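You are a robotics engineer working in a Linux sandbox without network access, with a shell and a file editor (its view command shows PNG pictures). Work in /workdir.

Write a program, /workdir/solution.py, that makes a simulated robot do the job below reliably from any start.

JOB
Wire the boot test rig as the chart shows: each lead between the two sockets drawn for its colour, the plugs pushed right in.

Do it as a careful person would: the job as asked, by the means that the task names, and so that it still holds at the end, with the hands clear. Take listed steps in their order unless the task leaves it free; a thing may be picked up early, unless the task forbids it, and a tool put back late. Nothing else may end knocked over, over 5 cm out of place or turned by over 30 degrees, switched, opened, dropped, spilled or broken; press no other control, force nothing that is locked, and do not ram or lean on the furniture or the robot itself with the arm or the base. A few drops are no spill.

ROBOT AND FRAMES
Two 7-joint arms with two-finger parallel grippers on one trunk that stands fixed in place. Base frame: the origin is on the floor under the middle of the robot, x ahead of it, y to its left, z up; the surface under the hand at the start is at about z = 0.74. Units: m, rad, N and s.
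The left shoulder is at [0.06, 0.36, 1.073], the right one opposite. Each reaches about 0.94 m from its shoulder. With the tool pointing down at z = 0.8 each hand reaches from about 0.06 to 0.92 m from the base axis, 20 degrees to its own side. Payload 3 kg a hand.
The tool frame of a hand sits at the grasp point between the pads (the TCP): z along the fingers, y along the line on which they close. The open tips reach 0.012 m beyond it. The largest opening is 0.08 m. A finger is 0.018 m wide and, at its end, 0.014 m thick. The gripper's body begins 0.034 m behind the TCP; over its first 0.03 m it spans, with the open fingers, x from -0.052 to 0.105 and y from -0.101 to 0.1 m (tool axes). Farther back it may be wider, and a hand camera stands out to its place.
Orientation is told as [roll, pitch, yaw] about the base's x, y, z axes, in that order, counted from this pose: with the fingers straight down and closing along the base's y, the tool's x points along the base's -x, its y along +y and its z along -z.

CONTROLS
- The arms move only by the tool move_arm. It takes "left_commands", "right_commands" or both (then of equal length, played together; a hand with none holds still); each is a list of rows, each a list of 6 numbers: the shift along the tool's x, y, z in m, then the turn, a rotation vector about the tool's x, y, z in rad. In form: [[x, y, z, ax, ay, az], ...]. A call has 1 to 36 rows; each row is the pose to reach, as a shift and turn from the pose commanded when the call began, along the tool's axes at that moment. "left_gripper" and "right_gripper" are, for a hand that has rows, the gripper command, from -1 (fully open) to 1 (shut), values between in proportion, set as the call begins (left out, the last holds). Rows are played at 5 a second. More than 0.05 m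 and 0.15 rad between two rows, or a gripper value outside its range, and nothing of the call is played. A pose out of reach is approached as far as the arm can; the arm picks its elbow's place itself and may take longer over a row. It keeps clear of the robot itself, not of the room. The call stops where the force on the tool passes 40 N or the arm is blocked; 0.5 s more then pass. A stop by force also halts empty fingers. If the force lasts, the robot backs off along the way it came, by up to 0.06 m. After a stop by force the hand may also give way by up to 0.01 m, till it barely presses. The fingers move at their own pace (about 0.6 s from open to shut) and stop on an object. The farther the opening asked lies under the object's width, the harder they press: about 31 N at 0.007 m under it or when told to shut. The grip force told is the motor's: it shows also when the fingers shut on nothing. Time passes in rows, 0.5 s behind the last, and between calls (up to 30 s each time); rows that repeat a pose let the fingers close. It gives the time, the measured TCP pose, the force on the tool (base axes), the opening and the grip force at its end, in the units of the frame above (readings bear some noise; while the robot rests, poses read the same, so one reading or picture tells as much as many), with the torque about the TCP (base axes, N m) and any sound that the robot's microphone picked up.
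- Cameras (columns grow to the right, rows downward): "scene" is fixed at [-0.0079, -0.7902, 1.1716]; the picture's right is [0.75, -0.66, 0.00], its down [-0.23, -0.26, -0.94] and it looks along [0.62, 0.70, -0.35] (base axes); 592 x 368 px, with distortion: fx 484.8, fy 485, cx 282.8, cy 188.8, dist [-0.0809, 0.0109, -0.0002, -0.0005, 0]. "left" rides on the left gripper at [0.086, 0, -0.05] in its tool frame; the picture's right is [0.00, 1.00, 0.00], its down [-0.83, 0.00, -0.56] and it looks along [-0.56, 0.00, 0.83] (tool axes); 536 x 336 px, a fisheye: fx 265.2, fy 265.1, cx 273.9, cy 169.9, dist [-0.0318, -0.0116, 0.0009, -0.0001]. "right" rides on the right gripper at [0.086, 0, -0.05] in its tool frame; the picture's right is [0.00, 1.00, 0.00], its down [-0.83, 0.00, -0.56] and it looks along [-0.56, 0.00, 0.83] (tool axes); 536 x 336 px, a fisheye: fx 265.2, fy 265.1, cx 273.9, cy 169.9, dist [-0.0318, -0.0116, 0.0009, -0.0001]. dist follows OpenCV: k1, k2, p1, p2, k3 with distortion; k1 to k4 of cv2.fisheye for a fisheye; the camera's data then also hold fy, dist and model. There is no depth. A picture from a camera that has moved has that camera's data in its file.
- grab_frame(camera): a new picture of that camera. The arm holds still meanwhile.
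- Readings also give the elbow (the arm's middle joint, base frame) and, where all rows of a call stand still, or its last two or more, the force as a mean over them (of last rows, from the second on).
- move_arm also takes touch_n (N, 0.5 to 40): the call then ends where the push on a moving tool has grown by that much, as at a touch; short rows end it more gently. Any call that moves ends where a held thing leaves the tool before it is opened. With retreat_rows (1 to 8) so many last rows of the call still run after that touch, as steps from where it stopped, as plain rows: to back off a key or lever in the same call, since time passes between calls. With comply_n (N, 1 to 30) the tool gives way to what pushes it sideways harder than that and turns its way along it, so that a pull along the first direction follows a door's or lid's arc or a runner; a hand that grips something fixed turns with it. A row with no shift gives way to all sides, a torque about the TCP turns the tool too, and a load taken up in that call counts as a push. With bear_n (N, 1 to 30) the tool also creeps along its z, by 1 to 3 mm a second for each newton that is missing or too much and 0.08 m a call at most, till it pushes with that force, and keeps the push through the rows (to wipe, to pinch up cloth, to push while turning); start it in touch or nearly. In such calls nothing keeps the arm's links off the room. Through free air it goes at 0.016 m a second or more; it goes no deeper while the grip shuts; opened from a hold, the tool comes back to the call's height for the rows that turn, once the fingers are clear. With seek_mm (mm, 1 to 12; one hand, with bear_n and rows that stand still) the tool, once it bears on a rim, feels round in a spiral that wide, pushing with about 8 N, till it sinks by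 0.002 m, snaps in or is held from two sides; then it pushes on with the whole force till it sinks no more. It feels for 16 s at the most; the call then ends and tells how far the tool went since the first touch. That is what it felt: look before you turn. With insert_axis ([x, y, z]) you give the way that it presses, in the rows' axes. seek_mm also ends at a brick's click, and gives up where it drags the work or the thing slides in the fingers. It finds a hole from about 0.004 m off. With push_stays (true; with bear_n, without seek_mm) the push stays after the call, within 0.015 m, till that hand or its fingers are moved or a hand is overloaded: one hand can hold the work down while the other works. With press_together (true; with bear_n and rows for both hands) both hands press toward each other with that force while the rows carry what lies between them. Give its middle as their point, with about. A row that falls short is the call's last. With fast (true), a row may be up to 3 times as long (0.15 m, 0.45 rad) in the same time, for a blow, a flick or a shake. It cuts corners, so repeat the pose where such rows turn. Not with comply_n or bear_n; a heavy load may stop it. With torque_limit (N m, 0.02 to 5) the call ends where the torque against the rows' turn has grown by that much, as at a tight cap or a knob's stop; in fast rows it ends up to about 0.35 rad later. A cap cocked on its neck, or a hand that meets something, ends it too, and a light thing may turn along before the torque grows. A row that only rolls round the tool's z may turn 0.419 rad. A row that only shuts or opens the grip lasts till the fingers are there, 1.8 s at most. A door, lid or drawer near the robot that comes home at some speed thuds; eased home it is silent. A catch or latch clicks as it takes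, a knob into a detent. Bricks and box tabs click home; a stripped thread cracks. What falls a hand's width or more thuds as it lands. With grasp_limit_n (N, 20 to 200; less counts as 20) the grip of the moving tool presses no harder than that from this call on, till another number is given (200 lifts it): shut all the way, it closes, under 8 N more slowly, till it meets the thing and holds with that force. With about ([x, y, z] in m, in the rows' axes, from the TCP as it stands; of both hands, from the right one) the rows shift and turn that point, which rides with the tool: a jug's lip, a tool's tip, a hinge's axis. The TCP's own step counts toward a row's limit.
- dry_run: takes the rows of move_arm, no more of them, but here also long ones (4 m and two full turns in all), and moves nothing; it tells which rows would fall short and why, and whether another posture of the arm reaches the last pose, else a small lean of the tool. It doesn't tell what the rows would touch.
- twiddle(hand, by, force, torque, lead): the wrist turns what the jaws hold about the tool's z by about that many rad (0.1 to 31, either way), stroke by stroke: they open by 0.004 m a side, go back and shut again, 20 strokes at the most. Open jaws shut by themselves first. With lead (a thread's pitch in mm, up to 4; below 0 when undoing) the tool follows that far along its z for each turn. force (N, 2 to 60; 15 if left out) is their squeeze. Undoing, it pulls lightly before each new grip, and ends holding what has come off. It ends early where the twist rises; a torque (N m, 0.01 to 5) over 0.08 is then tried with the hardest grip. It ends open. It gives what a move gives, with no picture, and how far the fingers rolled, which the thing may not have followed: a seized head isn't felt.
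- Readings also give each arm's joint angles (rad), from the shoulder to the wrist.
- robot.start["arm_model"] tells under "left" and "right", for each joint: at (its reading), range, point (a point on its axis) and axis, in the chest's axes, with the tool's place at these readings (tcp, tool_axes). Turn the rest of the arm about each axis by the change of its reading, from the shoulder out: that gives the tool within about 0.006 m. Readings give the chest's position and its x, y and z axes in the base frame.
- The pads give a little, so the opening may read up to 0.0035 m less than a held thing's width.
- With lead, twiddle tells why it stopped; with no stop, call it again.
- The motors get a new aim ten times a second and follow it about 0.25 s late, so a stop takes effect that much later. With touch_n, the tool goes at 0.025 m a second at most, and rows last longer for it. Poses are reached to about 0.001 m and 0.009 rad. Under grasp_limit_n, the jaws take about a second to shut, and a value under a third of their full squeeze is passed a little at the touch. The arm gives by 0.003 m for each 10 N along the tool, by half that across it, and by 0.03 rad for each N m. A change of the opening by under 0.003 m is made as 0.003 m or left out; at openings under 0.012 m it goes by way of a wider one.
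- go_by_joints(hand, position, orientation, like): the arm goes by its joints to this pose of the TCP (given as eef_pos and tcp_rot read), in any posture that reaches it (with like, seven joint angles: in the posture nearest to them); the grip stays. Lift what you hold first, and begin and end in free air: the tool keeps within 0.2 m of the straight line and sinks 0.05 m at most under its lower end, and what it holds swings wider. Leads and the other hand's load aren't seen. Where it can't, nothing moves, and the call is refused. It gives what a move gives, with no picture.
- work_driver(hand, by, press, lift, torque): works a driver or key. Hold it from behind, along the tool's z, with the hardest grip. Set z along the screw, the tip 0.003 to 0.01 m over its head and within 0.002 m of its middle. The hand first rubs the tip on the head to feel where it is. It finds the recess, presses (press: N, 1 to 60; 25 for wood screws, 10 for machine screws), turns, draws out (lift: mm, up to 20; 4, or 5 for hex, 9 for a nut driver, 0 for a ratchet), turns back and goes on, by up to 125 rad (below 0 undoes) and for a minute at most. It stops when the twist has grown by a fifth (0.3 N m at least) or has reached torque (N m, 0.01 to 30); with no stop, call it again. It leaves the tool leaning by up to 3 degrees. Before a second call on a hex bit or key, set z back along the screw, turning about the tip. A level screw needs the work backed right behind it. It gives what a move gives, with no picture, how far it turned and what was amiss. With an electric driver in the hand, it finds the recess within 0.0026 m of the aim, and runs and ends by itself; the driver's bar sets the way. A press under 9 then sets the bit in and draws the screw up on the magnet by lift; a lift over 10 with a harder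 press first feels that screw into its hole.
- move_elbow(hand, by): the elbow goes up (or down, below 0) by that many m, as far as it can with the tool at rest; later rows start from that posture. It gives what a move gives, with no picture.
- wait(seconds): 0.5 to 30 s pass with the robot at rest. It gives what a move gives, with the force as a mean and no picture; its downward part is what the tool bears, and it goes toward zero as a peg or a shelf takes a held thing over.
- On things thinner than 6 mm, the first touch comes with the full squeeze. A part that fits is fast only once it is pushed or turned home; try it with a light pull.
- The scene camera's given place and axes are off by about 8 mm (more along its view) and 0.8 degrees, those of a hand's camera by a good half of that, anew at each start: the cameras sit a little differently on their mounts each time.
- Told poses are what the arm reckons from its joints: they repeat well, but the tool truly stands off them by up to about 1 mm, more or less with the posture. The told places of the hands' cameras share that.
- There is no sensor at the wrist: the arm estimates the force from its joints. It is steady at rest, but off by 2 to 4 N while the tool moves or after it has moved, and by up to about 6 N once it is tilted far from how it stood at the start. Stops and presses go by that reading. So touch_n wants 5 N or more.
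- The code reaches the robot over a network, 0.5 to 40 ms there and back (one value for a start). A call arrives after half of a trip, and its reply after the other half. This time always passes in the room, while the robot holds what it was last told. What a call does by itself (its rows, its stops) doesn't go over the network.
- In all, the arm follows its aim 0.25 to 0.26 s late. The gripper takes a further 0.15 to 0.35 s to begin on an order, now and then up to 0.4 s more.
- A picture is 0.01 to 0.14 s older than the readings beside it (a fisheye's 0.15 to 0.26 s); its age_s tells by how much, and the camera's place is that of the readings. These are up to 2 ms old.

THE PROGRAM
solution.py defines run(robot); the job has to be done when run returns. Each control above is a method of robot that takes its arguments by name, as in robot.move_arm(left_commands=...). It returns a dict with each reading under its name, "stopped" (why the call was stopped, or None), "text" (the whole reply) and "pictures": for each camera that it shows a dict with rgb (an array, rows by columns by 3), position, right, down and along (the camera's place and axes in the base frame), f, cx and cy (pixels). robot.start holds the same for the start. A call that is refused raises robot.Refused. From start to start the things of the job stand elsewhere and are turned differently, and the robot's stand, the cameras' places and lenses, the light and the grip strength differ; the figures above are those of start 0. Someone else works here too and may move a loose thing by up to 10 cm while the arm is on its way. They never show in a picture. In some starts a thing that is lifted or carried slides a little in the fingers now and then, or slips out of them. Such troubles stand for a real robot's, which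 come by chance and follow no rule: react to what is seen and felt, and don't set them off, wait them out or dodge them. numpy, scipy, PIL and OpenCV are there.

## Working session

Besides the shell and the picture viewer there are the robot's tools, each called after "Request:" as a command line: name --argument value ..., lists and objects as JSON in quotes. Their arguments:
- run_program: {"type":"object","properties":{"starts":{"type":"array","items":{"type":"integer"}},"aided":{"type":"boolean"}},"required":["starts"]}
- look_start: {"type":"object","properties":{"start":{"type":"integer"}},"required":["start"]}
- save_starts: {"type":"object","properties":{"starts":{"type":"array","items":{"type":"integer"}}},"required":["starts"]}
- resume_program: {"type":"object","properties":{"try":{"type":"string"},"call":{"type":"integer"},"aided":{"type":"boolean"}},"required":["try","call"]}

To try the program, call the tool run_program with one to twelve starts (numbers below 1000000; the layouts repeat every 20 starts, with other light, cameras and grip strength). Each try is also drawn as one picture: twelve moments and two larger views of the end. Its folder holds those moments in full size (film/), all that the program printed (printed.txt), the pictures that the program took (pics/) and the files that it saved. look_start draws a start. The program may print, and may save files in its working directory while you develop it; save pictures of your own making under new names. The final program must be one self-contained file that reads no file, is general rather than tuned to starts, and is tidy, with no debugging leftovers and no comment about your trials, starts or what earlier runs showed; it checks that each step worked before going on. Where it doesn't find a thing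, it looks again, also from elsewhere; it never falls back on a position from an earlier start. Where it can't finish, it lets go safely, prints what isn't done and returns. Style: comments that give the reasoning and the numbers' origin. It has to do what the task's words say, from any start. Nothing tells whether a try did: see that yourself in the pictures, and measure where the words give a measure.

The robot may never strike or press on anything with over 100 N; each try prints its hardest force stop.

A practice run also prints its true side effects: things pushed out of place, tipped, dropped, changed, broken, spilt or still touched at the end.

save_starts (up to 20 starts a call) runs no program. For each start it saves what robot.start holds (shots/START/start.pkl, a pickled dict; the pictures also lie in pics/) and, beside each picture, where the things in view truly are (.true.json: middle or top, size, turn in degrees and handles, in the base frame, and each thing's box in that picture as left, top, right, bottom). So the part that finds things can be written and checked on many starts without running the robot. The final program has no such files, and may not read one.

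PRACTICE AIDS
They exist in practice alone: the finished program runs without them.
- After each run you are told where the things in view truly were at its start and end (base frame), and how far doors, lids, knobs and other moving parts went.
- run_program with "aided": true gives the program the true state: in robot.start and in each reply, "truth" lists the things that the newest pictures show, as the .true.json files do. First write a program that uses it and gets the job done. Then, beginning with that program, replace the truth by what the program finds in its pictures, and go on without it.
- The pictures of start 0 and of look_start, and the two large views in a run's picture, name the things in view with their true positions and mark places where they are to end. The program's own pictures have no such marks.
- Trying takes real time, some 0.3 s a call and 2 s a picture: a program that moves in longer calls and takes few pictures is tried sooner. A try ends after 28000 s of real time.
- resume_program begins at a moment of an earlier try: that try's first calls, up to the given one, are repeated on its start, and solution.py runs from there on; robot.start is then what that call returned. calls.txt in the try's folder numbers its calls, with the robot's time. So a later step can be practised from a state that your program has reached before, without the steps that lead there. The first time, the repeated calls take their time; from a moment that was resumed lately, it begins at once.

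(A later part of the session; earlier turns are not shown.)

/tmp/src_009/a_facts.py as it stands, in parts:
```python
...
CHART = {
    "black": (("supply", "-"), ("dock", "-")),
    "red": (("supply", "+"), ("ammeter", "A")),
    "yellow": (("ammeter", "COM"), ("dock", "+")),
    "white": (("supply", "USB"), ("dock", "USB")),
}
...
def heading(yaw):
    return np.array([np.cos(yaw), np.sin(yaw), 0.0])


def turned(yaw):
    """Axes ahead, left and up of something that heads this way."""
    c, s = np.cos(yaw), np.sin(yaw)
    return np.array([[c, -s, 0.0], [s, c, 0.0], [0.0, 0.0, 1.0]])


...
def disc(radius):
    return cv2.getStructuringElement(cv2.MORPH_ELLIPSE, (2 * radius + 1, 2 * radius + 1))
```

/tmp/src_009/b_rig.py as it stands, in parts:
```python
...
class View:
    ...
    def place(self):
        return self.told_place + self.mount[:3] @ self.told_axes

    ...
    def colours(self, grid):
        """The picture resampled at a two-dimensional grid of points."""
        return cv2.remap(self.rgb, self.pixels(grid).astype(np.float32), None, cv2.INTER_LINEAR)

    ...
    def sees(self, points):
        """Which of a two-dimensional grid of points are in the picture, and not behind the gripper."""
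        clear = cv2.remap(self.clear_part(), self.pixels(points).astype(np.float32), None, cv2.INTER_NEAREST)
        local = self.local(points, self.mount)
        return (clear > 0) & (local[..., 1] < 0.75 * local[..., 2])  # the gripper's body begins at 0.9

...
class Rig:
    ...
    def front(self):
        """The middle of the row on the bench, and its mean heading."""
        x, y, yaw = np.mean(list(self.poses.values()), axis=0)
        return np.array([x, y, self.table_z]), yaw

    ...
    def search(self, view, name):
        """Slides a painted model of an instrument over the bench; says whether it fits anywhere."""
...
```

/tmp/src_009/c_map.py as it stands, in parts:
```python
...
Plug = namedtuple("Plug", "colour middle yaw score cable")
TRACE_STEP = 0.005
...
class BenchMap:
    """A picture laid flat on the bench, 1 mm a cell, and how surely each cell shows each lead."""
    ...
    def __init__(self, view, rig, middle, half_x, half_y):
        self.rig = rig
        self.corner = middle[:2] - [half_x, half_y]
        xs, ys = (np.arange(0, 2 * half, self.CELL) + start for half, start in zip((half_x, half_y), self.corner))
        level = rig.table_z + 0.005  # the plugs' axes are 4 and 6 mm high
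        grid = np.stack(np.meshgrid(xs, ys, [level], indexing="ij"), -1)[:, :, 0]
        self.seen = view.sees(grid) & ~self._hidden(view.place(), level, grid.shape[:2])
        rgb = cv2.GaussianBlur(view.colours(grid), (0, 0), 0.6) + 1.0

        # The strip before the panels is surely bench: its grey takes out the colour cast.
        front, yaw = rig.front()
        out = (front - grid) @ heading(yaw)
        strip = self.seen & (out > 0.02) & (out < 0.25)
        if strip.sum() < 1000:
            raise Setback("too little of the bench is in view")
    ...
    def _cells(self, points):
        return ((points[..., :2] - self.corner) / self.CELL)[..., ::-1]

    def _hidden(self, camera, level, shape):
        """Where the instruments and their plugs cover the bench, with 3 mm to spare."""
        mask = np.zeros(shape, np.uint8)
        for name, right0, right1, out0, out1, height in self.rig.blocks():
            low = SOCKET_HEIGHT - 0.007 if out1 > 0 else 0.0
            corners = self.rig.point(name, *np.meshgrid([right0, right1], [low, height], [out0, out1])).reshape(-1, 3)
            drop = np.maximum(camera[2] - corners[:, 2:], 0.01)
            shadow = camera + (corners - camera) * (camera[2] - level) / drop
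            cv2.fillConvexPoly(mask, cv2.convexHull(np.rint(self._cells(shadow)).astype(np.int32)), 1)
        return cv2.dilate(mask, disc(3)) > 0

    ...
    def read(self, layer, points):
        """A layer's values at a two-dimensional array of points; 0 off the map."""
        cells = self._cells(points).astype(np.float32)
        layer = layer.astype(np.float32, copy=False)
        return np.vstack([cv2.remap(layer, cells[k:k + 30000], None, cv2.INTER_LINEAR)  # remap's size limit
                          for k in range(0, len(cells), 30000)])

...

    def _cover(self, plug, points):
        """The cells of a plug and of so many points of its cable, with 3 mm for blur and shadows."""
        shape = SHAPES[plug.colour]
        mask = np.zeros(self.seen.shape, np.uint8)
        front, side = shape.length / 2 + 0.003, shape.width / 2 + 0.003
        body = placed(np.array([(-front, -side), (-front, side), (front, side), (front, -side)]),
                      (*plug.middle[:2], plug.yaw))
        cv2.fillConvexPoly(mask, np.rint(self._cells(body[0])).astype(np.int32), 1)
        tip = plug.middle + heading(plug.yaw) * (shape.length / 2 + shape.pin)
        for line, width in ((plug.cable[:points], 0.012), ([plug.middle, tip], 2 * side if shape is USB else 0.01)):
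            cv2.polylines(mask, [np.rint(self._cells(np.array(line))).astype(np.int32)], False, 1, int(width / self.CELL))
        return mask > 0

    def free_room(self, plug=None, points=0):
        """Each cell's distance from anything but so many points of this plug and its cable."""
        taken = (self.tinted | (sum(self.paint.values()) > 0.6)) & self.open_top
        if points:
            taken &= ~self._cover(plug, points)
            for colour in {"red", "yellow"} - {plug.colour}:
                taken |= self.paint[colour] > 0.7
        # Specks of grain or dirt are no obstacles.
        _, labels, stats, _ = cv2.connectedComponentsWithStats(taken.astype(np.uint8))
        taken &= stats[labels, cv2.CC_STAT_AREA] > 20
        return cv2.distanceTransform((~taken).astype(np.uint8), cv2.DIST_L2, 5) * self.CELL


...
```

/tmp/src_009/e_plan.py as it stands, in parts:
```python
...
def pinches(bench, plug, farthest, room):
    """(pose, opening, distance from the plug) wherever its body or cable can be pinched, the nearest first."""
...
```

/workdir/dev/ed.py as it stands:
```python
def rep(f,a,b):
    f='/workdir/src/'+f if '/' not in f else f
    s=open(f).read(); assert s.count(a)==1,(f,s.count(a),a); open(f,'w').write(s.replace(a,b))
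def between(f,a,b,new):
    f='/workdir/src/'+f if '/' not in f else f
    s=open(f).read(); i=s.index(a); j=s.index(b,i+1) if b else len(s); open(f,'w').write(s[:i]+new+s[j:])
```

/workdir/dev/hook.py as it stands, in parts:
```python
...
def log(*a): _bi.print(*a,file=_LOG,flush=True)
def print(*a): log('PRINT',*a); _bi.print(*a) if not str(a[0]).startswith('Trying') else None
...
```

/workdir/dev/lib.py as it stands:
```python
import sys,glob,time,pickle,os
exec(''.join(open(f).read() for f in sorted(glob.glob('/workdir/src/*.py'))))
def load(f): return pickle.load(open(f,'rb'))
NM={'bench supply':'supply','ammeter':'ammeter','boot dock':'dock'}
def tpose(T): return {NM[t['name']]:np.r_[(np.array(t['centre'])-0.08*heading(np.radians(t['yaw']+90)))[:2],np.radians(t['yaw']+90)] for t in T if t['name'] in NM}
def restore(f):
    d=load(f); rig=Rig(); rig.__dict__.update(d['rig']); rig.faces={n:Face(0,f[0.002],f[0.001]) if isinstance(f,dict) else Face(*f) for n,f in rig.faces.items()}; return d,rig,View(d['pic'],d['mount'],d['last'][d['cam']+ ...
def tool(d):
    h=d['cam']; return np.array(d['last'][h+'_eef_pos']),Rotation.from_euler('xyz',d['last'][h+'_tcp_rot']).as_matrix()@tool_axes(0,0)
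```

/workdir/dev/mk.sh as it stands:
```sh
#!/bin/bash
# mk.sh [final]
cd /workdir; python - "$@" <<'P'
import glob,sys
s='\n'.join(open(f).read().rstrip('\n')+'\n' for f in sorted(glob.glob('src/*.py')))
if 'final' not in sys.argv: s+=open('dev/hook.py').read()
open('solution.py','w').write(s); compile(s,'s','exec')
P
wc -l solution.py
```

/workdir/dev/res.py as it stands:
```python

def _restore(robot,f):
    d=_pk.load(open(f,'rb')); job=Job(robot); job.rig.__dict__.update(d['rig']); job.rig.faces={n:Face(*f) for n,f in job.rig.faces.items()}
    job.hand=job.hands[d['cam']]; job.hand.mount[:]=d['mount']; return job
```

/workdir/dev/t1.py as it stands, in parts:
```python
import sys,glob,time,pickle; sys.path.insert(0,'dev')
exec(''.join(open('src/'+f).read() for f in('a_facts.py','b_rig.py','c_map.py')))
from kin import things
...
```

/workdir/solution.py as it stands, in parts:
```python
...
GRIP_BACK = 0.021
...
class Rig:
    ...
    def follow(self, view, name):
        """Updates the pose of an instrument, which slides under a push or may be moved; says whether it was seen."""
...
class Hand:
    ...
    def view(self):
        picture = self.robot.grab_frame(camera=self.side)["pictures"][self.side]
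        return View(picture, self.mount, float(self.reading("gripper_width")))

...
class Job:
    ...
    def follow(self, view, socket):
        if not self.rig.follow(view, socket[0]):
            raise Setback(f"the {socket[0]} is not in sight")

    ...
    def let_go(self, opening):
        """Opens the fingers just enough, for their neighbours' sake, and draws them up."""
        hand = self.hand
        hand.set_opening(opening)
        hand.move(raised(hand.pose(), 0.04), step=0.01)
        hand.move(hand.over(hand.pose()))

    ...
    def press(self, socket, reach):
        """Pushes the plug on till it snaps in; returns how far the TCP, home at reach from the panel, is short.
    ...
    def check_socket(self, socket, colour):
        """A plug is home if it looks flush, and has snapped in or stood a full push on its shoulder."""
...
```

Request:
resume_program --try "009_start5" --call 62 --aided true

```text
start 5: the program ran to its end; ended at 137 s after 18 calls; force stops 0; side effects: none; picture: runs/013_start5/film.png
truly, at the start (base frame, m): black lead middle [0.566, 0.24, 0.743]; black test plug middle [0.567, 0.068, 0.746], turned 8.0 degrees; black test plug middle [0.614, 0.075, 0.746], turned 8.0 degrees; red lead middle [0.611, -0.236, 0.743]; red test plug middle [0.588, -0.108, 0.746], turned -1.0 degrees; red test plug middle [0.636, -0.108, 0.746], turned -1.0 degrees; yellow lead middle [0.501, 0.225, 0.743]; yellow test plug middle [0.474, 0.098, 0.746], turned -1.0 degrees; yellow test plug middle [0.522, 0.097, 0.746], turned -1.0 degrees; white lead middle [0.553, -0.31, 0.742]; white data plug middle [0.49, -0.155, 0.744], turned 14.0 degrees; white data plug middle [0.537, -0.143, 0.744], turned 14.0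 degrees; boot dock middle [0.79, -0.152, 0.774], turned -84.0 degrees; bench supply middle [0.74, 0.183, 0.787], turned -79.0 degrees; ammeter middle [0.771, 0.004, 0.782], turned -86.0 degrees
truly, at the end (base frame, m): black lead middle [0.514, -0.018, 0.75]; black test plug middle [0.701, -0.16, 0.774], turned 95.0 degrees; black test plug middle [0.624, 0.078, 0.746], turned 65.0 degrees; red lead middle [0.611, -0.236, 0.743]; red test plug middle [0.588, -0.108, 0.746], turned -1.0 degrees; red test plug middle [0.636, -0.108, 0.746], turned -1.0 degrees; yellow lead middle [0.415, 0.192, 0.744]; yellow test plug middle [0.467, 0.078, 0.747], turned -158.0 degrees; yellow test plug middle [0.487, 0.088, 0.746], turned -140.0 degrees; white lead middle [0.553, -0.31, 0.742]; white data plug middle [0.49, -0.155, 0.744], turned 14.0 degrees; white data plug middle [0.537, -0.143, 0.744], turned 14.0 degrees; boot dock middle [0.791, -0.152, 0.774], turned -84.0 degrees; ammeter middle [0.771, 0.004, 0.782], turned -86.0 degrees; wiring chart middle [0.973, 0.002, 0.917], turned -83.0 degrees; bench supply middle [0.74, 0.183, 0.787], turned -79.0 degrees
```

```bash
cd /workdir && cut -c1-125 runs/013_start5/log.txt | grep -v "PIC\|gripper" | head -20; cat > /tmp/x.py <<'E'
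def _run(robot):
    job=_restore(robot,'/workdir/runs/009_start1/s048_left_insert.pkl'); so=('ammeter','COM')
    job.press(so,GRIP_BACK); job.rig.filled.add(so)
    if job.hand.snapped: job.pushed.add(so)
    job.rig.follow(job.hand.view(),so[0]); job.let_go(0.024); job.check_socket(so,'yellow')
E
ls runs/009_start1/s048*; dev/mk.sh; cat dev/res.py /tmp/x.py >> solution.py
```

```text
PRESS (dock -) 0.0210
  #1 117.0 l n2  p[0.6787, -0.1623, 0.7854] r[0.01, -0.44, 0.1] F[-9.0, 3.5, 0.8] w0.01  
  #2 117.9 l n2  p[0.6794, -0.1621, 0.7855] r[0.01, -0.44, 0.1] F[-9.4, 1.1, -0.3] w0.0104  
  #3 120.2 l n9  p[0.6815, -0.1616, 0.7863] r[0.0, -0.44, 0.1] F[-7.0, 1.2, 1.5] w0.0104  
  #4 121.1 l n2  p[0.6817, -0.1616, 0.7863] r[0.0, -0.44, 0.1] F[-8.4, 0.1, 0.0] w0.0104  
  #5 122.2 l n2  p[0.6827, -0.1617, 0.7865] r[0.01, -0.44, 0.1] F[-12.8, 2.6, 3.1] w0.0104  
  #6 124.5 l n9  p[0.6835, -0.1613, 0.7869] r[0.01, -0.44, 0.1] F[-8.8, 0.4, 0.0] w0.0104  
  #7 125.4 l n2  p[0.684, -0.1612, 0.7868] r[0.01, -0.44, 0.1] F[-14.1, 1.7, 1.5] w0.0104  
  #8 126.3 l n2  p[0.6863, -0.1613, 0.7869] r[0.0, -0.43, 0.09] F[-16.3, 1.1, 1.5] w0.0104  
  #9 127.2 l n2  p[0.6864, -0.1614, 0.7869] r[0.01, -0.43, 0.09] F[-22.9, 2.3, 2.2] w0.0104  
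  #10 128.1 l n2  p[0.6871, -0.1614, 0.7869] r[0.01, -0.43, 0.09] F[-27.7, 1.1, 2.9] w0.0104  
  #11 129.0 l n2  p[0.692, -0.1609, 0.7879] r[0.0, -0.43, 0.09] F[-21.0, -1.6, 1.6] w0.0104 HEARD snap 
  #12 129.9 l n2  p[0.6918, -0.1605, 0.7881] r[-0.0, -0.44, 0.09] F[-5.9, -6.8, -1.7] w0.0104  
  press -> -0.0035 
  follow  dock -> True 0.83 dz 0.6 err 0.6 0.0 -0.4d
  #15 133.8 l n5  p[0.6945, -0.1559, 0.8273] r[0.01, -0.44, 0.1] F[0.4, 0.3, -0.8] w0.0236  
  #16 134.8 l n2  p[0.6945, -0.1557, 0.8753] r[-0.0, -0.44, 0.1] F[-1.1, 0.6, 0.1] w0.0236  
  #17 136.9 l n8  p[0.6671, -0.1134, 0.8873] r[0.0, 0.09, 0.11] F[-0.9, 0.4, -1.0] w0.0236  
  follow  dock -> True 0.91 dz 0.8 err -0.1 0.1 -0.1d
  gap (dock -) black 1 -> -0.0010 true [-1.2, 0.5, 0.0]
runs/009_start1/s048_left_insert.pkl
1492 solution.py
```

Request:
resume_program --try "009_start1" --call 281 --aided true

```text
start 1: the program ran to its end; ended at 607 s after 53 calls; force stops 1, the hardest at 103 N; side effects: none; picture: runs/014_start1/film.png
truly, at the start (base frame, m): black lead middle [0.624, 0.205, 0.743]; black test plug middle [0.582, 0.038, 0.746], turned -6.0 degrees; black test plug middle [0.63, 0.033, 0.746], turned -6.0 degrees; red lead middle [0.567, -0.271, 0.743]; red test plug middle [0.533, -0.145, 0.746], turned 4.0 degrees; red test plug middle [0.581, -0.142, 0.746], turned 4.0 degrees; yellow lead middle [0.523, 0.207, 0.743]; yellow test plug middle [0.471, 0.088, 0.746], turned -13.0 degrees; yellow test plug middle [0.518, 0.078, 0.746], turned -13.0 degrees; white lead middle [0.487, -0.246, 0.742]; white data plug middle [0.441, -0.096, 0.744], turned 27.0 degrees; white data plug middle [0.484, -0.074, 0.744], turned 27.0 degrees; boot dock middle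 [0.754, -0.209, 0.774], turned -98.0 degrees; bench supply middle [0.754, 0.133, 0.787], turned -91.0 degrees; ammeter middle [0.776, -0.04, 0.782], turned -89.0 degrees
truly, at the end (base frame, m): black lead middle [0.567, -0.049, 0.758]; black test plug middle [0.687, -0.216, 0.774], turned 90.0 degrees; black test plug middle [0.649, 0.119, 0.774], turned 101.0 degrees; red lead middle [0.553, -0.005, 0.755]; red test plug middle [0.663, 0.044, 0.774], turned -79.0 degrees; red test plug middle [0.685, 0.002, 0.774], turned -90.0 degrees; yellow lead middle [0.558, -0.115, 0.756]; yellow test plug middle [0.688, -0.174, 0.774], turned 90.0 degrees; yellow test plug middle [0.675, -0.041, 0.771], turned 92.0 degrees; white lead middle [0.487, -0.246, 0.742]; white data plug middle [0.44, -0.096, 0.744], turned 27.0 degrees; white data plug middle [0.481, -0.076, 0.744], turned 32.0 degrees; ammeter middle [0.777, -0.04, 0.782], turned -90.0 degrees; boot dock middle [0.779, -0.218, 0.774], turned -90.0 degrees; bench supply middle [0.742, 0.118, 0.787], turned -79.0 degrees; wiring chart middle [0.96, -0.066, 0.917], turned -88.0 degrees
m")
<run_path>.Setback: the yellow plug stands out by 11 mm
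```

```bash
cd /workdir; cut -c1-125 runs/014_start1/log.txt | grep -v "PIC\|gripper" | head -40
```

```text
PRESS (ammeter COM) 0.0210
  #1 520.7 l n2  p[0.665, -0.0405, 0.7817] r[0.0, -0.44, 0.01] F[-5.4, 1.6, 0.3] w0.0104  
  #2 521.7 l n2  p[0.6653, -0.0408, 0.7814] r[0.0, -0.44, 0.01] F[-11.2, 2.7, 2.0] w0.0104  
  #3 524.0 l n9  p[0.6653, -0.0408, 0.7814] r[0.01, -0.43, 0.01] F[-12.4, 3.9, 0.9] w0.0104  
  #4 526.3 l n9  p[0.6654, -0.0407, 0.7815] r[0.0, -0.43, 0.01] F[-11.7, 1.9, 0.3] w0.0104  
  #5 528.6 l n9  p[0.6654, -0.0407, 0.7815] r[0.0, -0.43, 0.01] F[-12.0, 1.9, 0.6] w0.0104  
  #6 530.9 l n9  p[0.6654, -0.0406, 0.7815] r[0.0, -0.43, 0.01] F[-9.8, 0.4, 0.2] w0.0104  
  #7 533.2 l n9  p[0.6655, -0.0407, 0.7816] r[0.0, -0.43, 0.01] F[-11.8, 2.0, 0.8] w0.0104  
  #8 534.2 l n2  p[0.6655, -0.0405, 0.7816] r[0.0, -0.43, 0.0] F[-3.6, -0.9, -1.5] w0.0104  
  press -> 0.0108 
  follow  ammeter -> True 0.75 dz -0.0 err 0.2 0.4 -1.0d
  #11 538.0 l n5  p[0.6678, -0.0385, 0.8224] r[0.0, -0.44, 0.01] F[1.7, -0.1, -1.2] w0.0243  
  #12 539.0 l n2  p[0.6674, -0.0385, 0.8748] r[0.0, -0.43, 0.01] F[0.6, -0.8, 0.2] w0.0243  
  #13 541.1 l n8  p[0.6575, 0.0092, 0.8873] r[0.0, 0.08, 0.02] F[-0.4, 1.2, -1.1] w0.0243  
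  follow  ammeter -> True 0.93 dz -1.2 err -0.3 0.8 -0.4d
  gap (ammeter COM) yellow 1 -> 0.0120 true [10.5, 0.0, 3.0]
PUSH_HOME (ammeter COM) yellow 0.0120
  #17 547.8 l n20 {'touch_n': 10.0} p[0.6412, -0.0411, 0.7803] r[0.0, -0.44, 0.01] F[0.8, -0.3, -0.2] w0.0243  
PRESS (ammeter COM) 0.0432
  #19 550.4 l n2  p[0.6417, -0.0416, 0.7801] r[0.0, -0.44, 0.01] F[-3.5, -0.1, -0.1] w0.0025  
  #20 551.3 l n2  p[0.6423, -0.0427, 0.7803] r[0.0, -0.44, 0.0] F[-10.3, 1.3, 2.0] w0.0025  
  #21 553.6 l n9  p[0.6427, -0.0428, 0.7802] r[0.0, -0.44, 0.0] F[-10.6, 1.7, 0.6] w0.0025  
  #22 555.9 l n9  p[0.643, -0.0428, 0.7804] r[0.0, -0.44, 0.0] F[-12.1, 0.6, 0.5] w0.0023  
  #23 558.3 l n9  p[0.6431, -0.0427, 0.7805] r[0.0, -0.44, 0.0] F[-10.6, 1.7, 0.0] w0.0021  
  #24 560.6 l n9  p[0.6435, -0.042, 0.7788] r[0.0, -0.44, 0.0] F[-10.4, 0.3, -1.7] w0.0021  
  #25 562.9 l n9  p[0.6436, -0.0421, 0.7783] r[0.0, -0.44, 0.0] F[-11.9, -0.7, -1.2] w0.0021  
  #26 563.8 l n2  p[0.6429, -0.0418, 0.7788] r[0.0, -0.44, 0.0] F[-5.7, -1.5, -1.8] w0.0019  
  press -> 0.0112 
  #28 567.9 l n5  p[0.6454, -0.0403, 0.8201] r[-0.0, -0.44, 0.01] F[1.1, -0.5, -1.6] w0.0239  
  #29 568.8 l n2  p[0.6454, -0.0398, 0.874] r[0.0, -0.44, 0.0] F[1.8, 0.3, -0.5] w0.0239  
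  #30 570.9 l n8  p[0.6583, 0.0089, 0.8864] r[-0.0, 0.08, 0.0] F[0.0, 0.1, 0.2] w0.0239  
  follow  ammeter -> True 0.93 dz -0.7 err -0.3 0.7 -0.6d
  gap (ammeter COM) yellow 1 -> 0.0120 true [10.5, 1.0, 3.0]
  #32 572.9 l n6  p[0.6591, -0.0914, 0.8861] r[0.0, 0.09, 0.02] F[-0.3, 1.4, -1.8] w0.0239  
  follow  ammeter -> True 0.91 dz -0.7 err -0.2 -0.1 -0.4d
  gap (ammeter COM) yellow -1 -> 0.0115 true [10.5, 1.0, 3.0]
PUSH_HOME (ammeter COM) yellow 0.0115
  #36 579.3 l n19 {'touch_n': 10.0} p[0.6404, -0.0404, 0.7806] r[0.0, -0.44, 0.01] F[1.2, 0.8, -0.4] w0.0239  
PRESS (ammeter COM) 0.0432
  #38 582.0 l n2  p[0.6415, -0.0408, 0.78] r[0.0, -0.43, 0.01] F[-3.5, 0.2, -1.0] w0.0023  
```

```bash
cd /workdir && cat > dev/ps2.py <<'E'
# per insertion: in-hand, taps, entry (depth,left,up), final (left,up), forces
import sys,re,glob,numpy as np
g=lambda l,k:np.array(eval(re.search(k+r'(\[[^]]*\])',l).group(1)))
for d in sys.argv[1:]:
    L=open(d+'/log.txt').read().split('\n')
    for i,l in enumerate(L):
        if l.startswith('FEEL_IN'):
            h=g(l,' '); c,s=np.cos(h[3]),np.sin(h[3]); R=np.array([[c,-s,0],[s,c,0],[0,0,1]])
            col=[x for x in L[:i] if x.startswith('INSERT')][-1].split()[-1]; ih=([x for x in L[i-6:i] if 'inhand' in x] or [' '*9])[-1][9:]
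            j=next((k for k in range(i,len(L)) if L[k].startswith('  felt')),None)
            if j is None: continue
            e=next((k for k in range(j,len(L)) if 'gripper' in L[k]),None)
            if e is None: continue
            F=[-(g(m,' F')@R)[0] for m in L[j:e] if m.startswith('  #') and ' F[' in m]
            print(d.split('t')[-1],col[0],L[e].split()[2],re.sub(r'\s+',' ',ih),'taps',(j-i)//2,re.sub(r'\s+',' ',L[j][7:]).replace('True',''),'end',np.round((g(L[e],' p')-h[:3])@R*1000,1).tolist(),'n',len(F),'max',int(max(F or [0])),'*' if any('snap' in m for m in L[i:e]) else '')
E
python dev/ps2.py runs/009_start{0,1,4,5,6,8} | grep -v " w "
```

```text
0 b l [-0.5 0.2 -0.5] 90 taps 4  [5.1 0. 1.1] end [1.9, -2.2, 1.2] n 6 max 17 *
0 b l [ 0.6 -0.3 0.1] 87 taps 4  [5. 0. 0.8] end [1.5, 0.4, -0.6] n 6 max 23 *
0 r r [ 0.2 -0.6 0.4] 90 taps 2  [ 6.4 -0.1 0. ] end [0.3, 0.2, -0.3] n 5 max 12 *
0 r r [ 0.1 -0.1 -0.3] 90 taps 2  [5.5 0. 0. ] end [2.2, 0.8, -0.4] n 6 max 15 *
0 y l [ 1.1 -0.3 -0.1] 90 taps 2  [ 4.9 -0.3 0.6] end [-0.4, 1.0, 0.9] n 5 max 17 *
0 y l [ 0.6 -0.5 1.4] 77 taps 10  [5.2 0. 4.2] end [2.2, -1.5, -3.5] n 8 max 22 *
1 b l [ 1.5 -0.2 -0.2] 90 taps 2  [ 4.2 -0.1 0.2] end [25.0, -9.2, -0.1] n 12 max 23 
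1 b l [ 0.1 0.5 -0.6] 90 taps 4  [6.1 0. 1.9] end [2.0, 0.6, 0.1] n 8 max 28 *
1 r r [-0. -0.6 0.3] 90 taps 2  [ 6.9 0.7 -0.3] end [1.3, 0.3, -0.4] n 6 max 26 *
1 r r [ 1.3 -1.3 0.8] 89 taps 2  [11.5 0.3 0.2] end [-0.0, -0.2, 0.4] n 3 max 11 *
1 y l [ 0.6 -0.1 0.4] 91 taps 4  [10.3 0.3 1.7] end [0.6, -1.4, 1.0] n 6 max 25 *
1 y l [-0.1 -0.2 -2.1] 94 taps 2  [ 4.5 0.1 -0.3] end [7.6, -2.4, 3.5] n 8 max 25 
4 b l [-0.5 0.1 0.6] 86 taps 2  [ 6.1 -0. 0.8] end [34.3, -11.3, -2.4] n 18 max 32 
4 b r [ 0.3 0.5 -0.6] 90 taps 2  [ 4.6 0.5 -0.6] end [0.5, 1.0, -0.9] n 6 max 16 *
4 r r [ 0.5 -0.3 -0.4] 90 taps 2  [ 5.1 0.1 -0.7] end [31.1, 7.6, -1.4] n 16 max 35 
4 y l [ 1.3 -0.1 0. ] 90 taps 2  [ 9.5 -0.2 -0. ] end [-0.5, -0.7, 0.1] n 4 max 15 *
4 y l [-0.8 -0.3 0.7] 87 taps 4  [ 5. -0.4 1.4] end [0.5, -1.8, -0.5] n 6 max 20 *
5 b l [ 1.4 -0.3 -5.7] 90 taps 4  [ 6.6 -0.6 1.9] end [10.6, -0.1, 0.0] n 14 max 33 
5 b l [-0.6 -0.1 -0.6] 87 taps 4  [ 8.3 -0.4 0.7] end [2.3, 0.3, -0.2] n 5 max 14 *
5 r r [-1.3 -1. -0.5] 90 taps 4  [ 4.6 -0.6 1. ] end [2.0, -1.0, 0.5] n 6 max 18 *
5 r r [-0.4 -0.5 -1. ] 90 taps 2  [ 5.8 -0.6 0.2] end [2.9, 0.1, 0.3] n 6 max 20 *
5 y l [-0.9 -0.2 -0.3] 90 taps 2  [ 8.8 0. -0.5] end [3.9, -0.0, -0.3] n 5 max 14 *
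5 y l [-1. -0.5 0. ] 90 taps 2  [ 8.5 -0.2 -0.4] end [3.9, -2.6, -0.5] n 6 max 16 *
6 b l [ 0.1 0.1 -0.3] 90 taps 2  [ 5.7 0.5 -0.3] end [5.8, 0.6, 0.4] n 6 max 14 *
6 b l [-1.3 -0.1 0.2] 84 taps 4  [ 7.1 -0.1 1.4] end [3.8, 0.2, -1.0] n 6 max 25 *
6 r r [ 0.3 -0.5 -0.4] 89 taps 2  [ 2.5 -0.5 0.2] end [-0.6, -0.6, -0.6] n 6 max 21 *
6 r r [-0.4 0.3 0.1] 90 taps 2  [ 6.3 0.3 -0.1] end [7.4, -0.3, 0.1] n 7 max 23 *
6 y l [-0.2 -0.4 -0.6] 89 taps 2  [9.5 0.4 0.1] end [-0.3, -0.3, 0.2] n 4 max 13 *
8 b l [-0.9 0.6 0. ] 90 taps 2  [13.7 0.3 0.2] end [1.8, 0.6, 0.1] n 3 max 9 *
8 b l [ 0.6 -0.5 0.4] 89 taps 2  [11.4 0.1 0.3] end [1.6, 0.2, 0.8] n 3 max 8 *
8 r r [ 0.1 -0.5 -0.1] 91 taps 2  [11.8 0.3 0.4] end [1.7, -0.3, -0.1] n 3 max 7 *
8 r r [ 0.2 0.1 -0.1] 90 taps 4  [5.1 0.7 1.5] end [17.4, 3.2, -0.4] n 11 max 20 *
8 y l [ 0.4 -0.2 -0.3] 91 taps 2  [11.6 0.2 -0. ] end [1.4, 0.1, 0.6] n 3 max 10 *
8 y l [-0.2 0.5 -0.5] 90 taps 2  [11.6 0.5 -0.4] end [1.7, 0.4, -0.3] n 4 max 15 *
```

```bash
cd /workdir && python dev/ps2.py runs/009_start{0,1,3,4,5,6,7,8} | grep " w "; awk '/^PLUG_IN/{f=1} f' runs/009_start5/log.txt | head -14 | cut -c1-135; for s in 0 3 4 5 6 8; do grep -A1 "^INSERT" runs/009_start$s/log.txt | grep -o "w0\.[0-9]*" | tr '\n' ' '; echo; done; grep -B1 "not held" runs/009_start3/log.txt | grep -o "w0\.[0-9]*"
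```

```text
0 w r [-0.1 -0.2 0. ] 90 taps 2  [ 2.4 -0.3 -0.3] end [0.7, 0.1, -0.5] n 4 max 14 *
0 w r [-0.2 0.5 0.3] 89 taps 2  [ 2.6 -0. -0.1] end [6.3, -4.3, -0.2] n 5 max 11 *
1 w r [-0.7 -0.5 -0.4] 92 taps 2  [ 4.2 -0.1 -0.5] end [44.3, 8.3, -0.1] n 16 max 26 
3 w r [-0.1 0.1 1.4] 85 taps 2  [2.2 0.3 1.1] end [5.2, 2.6, 0.4] n 5 max 17 *
3 w r [-0.2 -0.2 4.3] 90 taps 20 False [-39.5 -0.3 6.3] end [-96.4, -20.4, -26.3] n 2 max 1 
3 w r [-0.4 0.2 6.8] 70 taps 20 False [-38.6 -0.9 6.2] end [-166.1, -59.5, -26.0] n 2 max 1 
4 w r [-0.3 0.4 0. ] 90 taps 2  [ 1.3 0.1 -0.6] end [46.1, 6.7, -1.9] n 16 max 13 
4 w r [-0.2 -0.1 0.6] 90 taps 2  [ 3.4 -0.2 -1.2] end [8.8, -3.7, -1.6] n 7 max 26 
5 w r [-0.1 -0.7 0.3] 90 taps 5  [ 1.3 -0.8 0.2] end [0.1, -0.9, 0.7] n 4 max 14 *
5 w r [ 0.2 -0.5 -0.6] 90 taps 2  [ 1.1 -0. 0.1] end [-0.4, -0.3, -0.1] n 4 max 15 *
6 w r [ 0.9 -0.2 0.3] 90 taps 2  [ 0.3 0.1 -0.2] end [0.4, -0.3, -0.2] n 5 max 23 *
6 w r [-0.8 0.1 -0.3] 90 taps 2  [ 3. 0.5 -0.1] end [3.8, 0.5, -0.2] n 4 max 13 *
7 w r [ 0.3 0.2 -0.3] 90 taps 2  [ 2.3 -0.2 0.5] end [-0.4, -0.9, -0.4] n 3 max 9 *
7 w r [ 0.5 -0.1 0.2] 91 taps 2  [ 2.8 0.3 -0.3] end [50.1, -1.5, -2.5] n 16 max 14 
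8 w r [1. 0.5 0.3] 91 taps 2  [2. 0.1 0.2] end [0.4, 0.7, 0.5] n 4 max 13 *
8 w l [-1.2 -0.2 0.8] 86 taps 2  [ 3.2 -0.2 0.8] end [-0.6, 0.4, 0.2] n 3 max 11 *
PLUG_IN <black [0.541, 0.07] -90 s1.19 n45 err 1.5 -0.4 z6.0 0d t90> ((dock -) (supply -)) 0.001 left (dock -)
TOUCH_DOWN [0.541, 0.076, 0.755, -1.571, 0.436] 0.0210
  #45 81.9 l n18 {'left_gripper': 0.48} p[0.5412, 0.076, 0.8753] r[-0.0, -0.44, -1.57] F[-0.7, 0.4, -0.9] w0.0208  
  #46 87.2 l n24 {'touch_n': 10.0} p[0.5422, 0.0762, 0.7597] r[-0.0, -0.43, -1.57] F[-1.5, 0.1, 2.2] w0.0208  
  #47 88.7 l n10 {'touch_n': 6.0} p[0.5426, 0.0764, 0.7596] r[-0.0, -0.43, -1.57] F[-1.4, 0.2, 3.3] w0.0208  STOP 5 (left): touch
  #48 90.4 l n4 {'left_gripper': 1.0} p[0.5411, 0.0763, 0.7601] r[0.0, -0.44, -1.57] F[-1.8, 0.6, 2.9] w0.01  
  #49 92.5 l n8  p[0.5415, 0.0769, 0.8737] r[0.0, -0.44, -1.57] F[-0.8, 1.5, -1.4] w0.01  
INSERT (dock -) black
  #50 97.0 l n20  p[0.6105, -0.1697, 0.8752] r[-0.01, -0.43, 0.1] F[-1.3, 0.9, -0.4] w0.01  
  #51 PIC s015_left_insert
  inhand [ 1.  -0.4 -5.5] 90
  follow  dock -> True 0.83 dz 1.2 err 1.1 0.3 -0.0d
  #52 99.3 l n7  p[0.6431, -0.1648, 0.8134] r[0.0, -0.43, 0.1] F[-1.2, 0.7, -1.7] w0.01  
  #53 PIC s016_left_insert
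w0.0107 w0.0109 w0.0109 w0.0109 w0.0107 w0.0111 w0.0151 w0.0151 
w0.0106 w0.0109 w0.0106 w0.0106 w0.0106 w0.0106 w0.0151 w0.0165 w0.0168 
w0.0104 w0.0107 w0.0107 w0.0104 w0.0107 w0.0148 w0.0151 
w0.01 w0.0108 w0.0104 w0.0104 w0.0108 w0.0104 w0.0152 w0.0152 
w0.0106 w0.011 w0.011 w0.0106 w0.011 w0.0151 w0.0151 
w0.0107 w0.011 w0.0107 w0.0107 w0.0107 w0.011 w0.0152 w0.0152 
w0.0171
```

```bash
cd /workdir && cat > /tmp/e.py <<'E'
exec(open('/workdir/dev/ed.py').read())
rep('c_map.py','''    def _cover(self, plug, points):''','''    def _strands(self, colour):
        """The cells of a lead on the bench, without specks."""
        mask = ((self.paint[colour] > 0.4) & self.open_top).astype(np.uint8)
        _, labels, stats, _ = cv2.connectedComponentsWithStats(mask)
        return mask * (stats[labels, cv2.CC_STAT_AREA] > 40)

    def _points(self, mask):
        cells = np.argwhere(mask)
        return np.c_[cells * self.CELL + self.corner, np.full(len(cells), self.rig.table_z)]

    def contacts(self, one, other):
        """The points at which two leads touch or cross."""
        return self._points(self._strands(one) & cv2.dilate(self._strands(other), disc(3)))

    def lies_on(self, upper, lower):
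        """Whether the one lead cuts the other in two anywhere."""
        below, above = self._strands(lower), self._strands(upper)
        count, labels = cv2.connectedComponents(below)
        pieces_near = sum(cv2.dilate((labels == label).astype(np.uint8), disc(5)) for label in range(1, count))
        return np.count_nonzero(above & (pieces_near > 1))

    def loose_end(self, colour, socket):
        """The end of the cable in sight that is farthest from this socket along it, in the guise of a plug; or None."""
        strands = self._strands(colour)
        # Widened so as to pass under the cables that cross it.
        count, labels, stats, _ = cv2.connectedComponentsWithStats(cv2.dilate(strands, disc(5)))
        if count < 2:
            return None
        band = (labels == 1 + stats[1:, cv2.CC_STAT_AREA].argmax()).astype(np.uint8)
        mouth, yaw = self.rig.mouth(socket)
        cells = np.argwhere(band)
        start = self._cells(self._flat(mouth - 0.05 * heading(yaw)))[::-1]
        reached = np.zeros_like(band)
        reached[tuple(cells[np.linalg.norm(cells - start, axis=1).argmin()])] = 1
        cable = []
        while (wave := cv2.dilate(reached, disc(int(TRACE_STEP / self.CELL))) & band & ~reached).any():
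            reached |= wave
            points = self._points(wave & strands)
            if len(points):
                nearest = points[np.linalg.norm(points - (cable or [mouth])[-1], axis=1).argmin()]
                cable.append(points[np.linalg.norm(points - nearest, axis=1) < 0.008].mean(0))
        if len(cable) < 12:
            return None
        along = cable[-1] - cable[-4]
        return Plug(colour, cable[-1], np.arctan2(along[1], along[0]), 0.0, np.array(cable[::-1]))

    def _cover(self, plug, points):''')
rep('c_map.py','''        level = rig.table_z + 0.005  # the plugs' axes are 4 and 6 mm high
        grid = np.stack(np.meshgrid(xs, ys, [level], indexing="ij"), -1)[:, :, 0]
        self.seen = view.sees(grid) & ~self._hidden(view.place(), level, grid.shape[:2])''','''        self.level = rig.table_z + 0.005  # the plugs' axes are 4 and 6 mm high
        grid = np.stack(np.meshgrid(xs, ys, [self.level], indexing="ij"), -1)[:, :, 0]
        self.seen = view.sees(grid) & ~self._hidden(grid.shape[:2])''')
rep('c_map.py','''        self.rig = rig
        self.corner''','''        self.rig, self.camera = rig, view.place()
        self.corner''')
rep('c_map.py','''    def _hidden(self, camera, level, shape):''','''    def _flat(self, points):
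        """Where points over the bench show on the map."""
        drop = np.maximum(self.camera[2] - points[..., 2:], 0.01)
        return self.camera + (points - self.camera) * (self.camera[2] - self.level) / drop

    def _hidden(self, shape):''')
between('c_map.py','            drop = np.maximum(camera[2] - corners','        return cv2.dilate(mask, disc(3)) > 0','''            cv2.fillConvexPoly(mask, cv2.convexHull(np.rint(self._cells(self._flat(corners))).astype(np.int32)), 1)
''')
between('c_map.py','            for colour in {"red", "yellow"}','        # Specks of grain','''            beside = self.open_top & ~self._cover(plug, 1)  # a plug's sheen and shadow pass for white and black
            for colour in self.paint.keys() - {plug.colour}:
                taken |= (self.paint[colour] > 0.7) & (beside | (colour in ("red", "yellow")))
''')
E
python /tmp/e.py; cat >> dev/lib.py <<'E'
def bmap(f):
    d,rig,view=restore(f); mid,yaw=rig.front()
    b=BenchMap(view,rig,mid+turned(yaw)@[-0.16,0,0],0.24,0.42) if 'overview' in f else BenchMap(view,rig,np.r_[view.place()[:2]+0.02*heading(yaw)[:2],0.74],0.18,0.22)
    xs,ys=[np.arange(n)*b.CELL+c for n,c in zip(b.seen.shape,b.corner)]
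    b.im=np.clip(view.colours(np.stack(np.meshgrid(xs,ys,[b.level],indexing='ij'),-1)[:,:,0]),0,255).astype(np.uint8)[:,:,::-1].copy()
    return d,rig,b
E
cat > /tmp/t.py <<'E'
exec(open('/workdir/dev/lib.py').read())
for s in (3,6,7,9,10,11,14,16,17):
    o,l,r=[bmap(glob.glob(f'/workdir/runs/012_start{s}/s00{k}*.pkl')[0])[2] for k in(5,6,7)]
    print(s,'y/b',len(o.contacts('yellow','black')),o.lies_on('yellow','black'),'close',l.lies_on('yellow','black'),l.lies_on('black','yellow'),'| w/r',len(o.contacts('white','red')),o.lies_on('white','red'),'close',r.lies_on('white','red'),r.lies_on('red','white'))
ims=[]
for s,col in((4,'red'),(6,'yellow'),(7,'black'),(7,'yellow')):
    L=open(f'/workdir/runs/009_start{s}/log.txt').read().split('\n'); i=next(k for k,l in enumerate(L) if f'no loose {col}' in l)
    f=[l.split()[-1] for l in L[:i] if 'PIC' in l and 'overview' in l][-1]; d,rig,b=bmap(f'/workdir/runs/009_start{s}/{f}.pkl')
    so=max(CHART[col],key=lambda s:s in rig.filled); t=time.time(); e=b.loose_end(col,so); print(s,f,so,time.time()-t)
    if e:
        for q in e.cable: cv2.circle(b.im,tuple(np.rint(b._cells(q)).astype(int)),1,(0,255,0),-1)
        cv2.circle(b.im,tuple(np.rint(b._cells(e.middle)).astype(int)),6,(255,0,255),1)
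        for p in islice(pinches(b,e,0.25,0.001),1): cv2.circle(b.im,tuple(np.rint(b._cells(p[0])).astype(int)),6,(255,255,0),1)
    ims.append(b.im[::-1,::-1][60:420,100:740])
cv2.imwrite('/workdir/v/a.png',np.vstack([np.hstack(ims[:2]),np.hstack(ims[2:])]))
E
python /tmp/t.py
```

```text
3 y/b 39 2 close 21 41 | w/r 0 0 close 0 0
6 y/b 8 0 close 22 15 | w/r 0 0 close 0 0
7 y/b 18 2 close 9 14 | w/r 0 0 close 0 0
9 y/b 0 0 close 0 0 | w/r 22 6 close 0 113
10 y/b 23 0 close 23 20 | w/r 0 0 close 0 0
11 y/b 0 0 close 21 39 | w/r 7 0 close 15 5
14 y/b 27 0 close 31 13 | w/r 0 0 close 0 0
16 y/b 0 0 close 0 0 | w/r 5 0 close 0 2
17 y/b 15 5 close 43 53 | w/r 0 0 close 0 0
4 s044_right_overview ('ammeter', 'A') 0.06648492813110352
6 s042_left_overview ('ammeter', 'COM') 0.06311464309692383
7 s026_right_overview ('supply', '-') 0.07741069793701172
7 s060_left_overview ('ammeter', 'COM') 0.0019507408142089844
```

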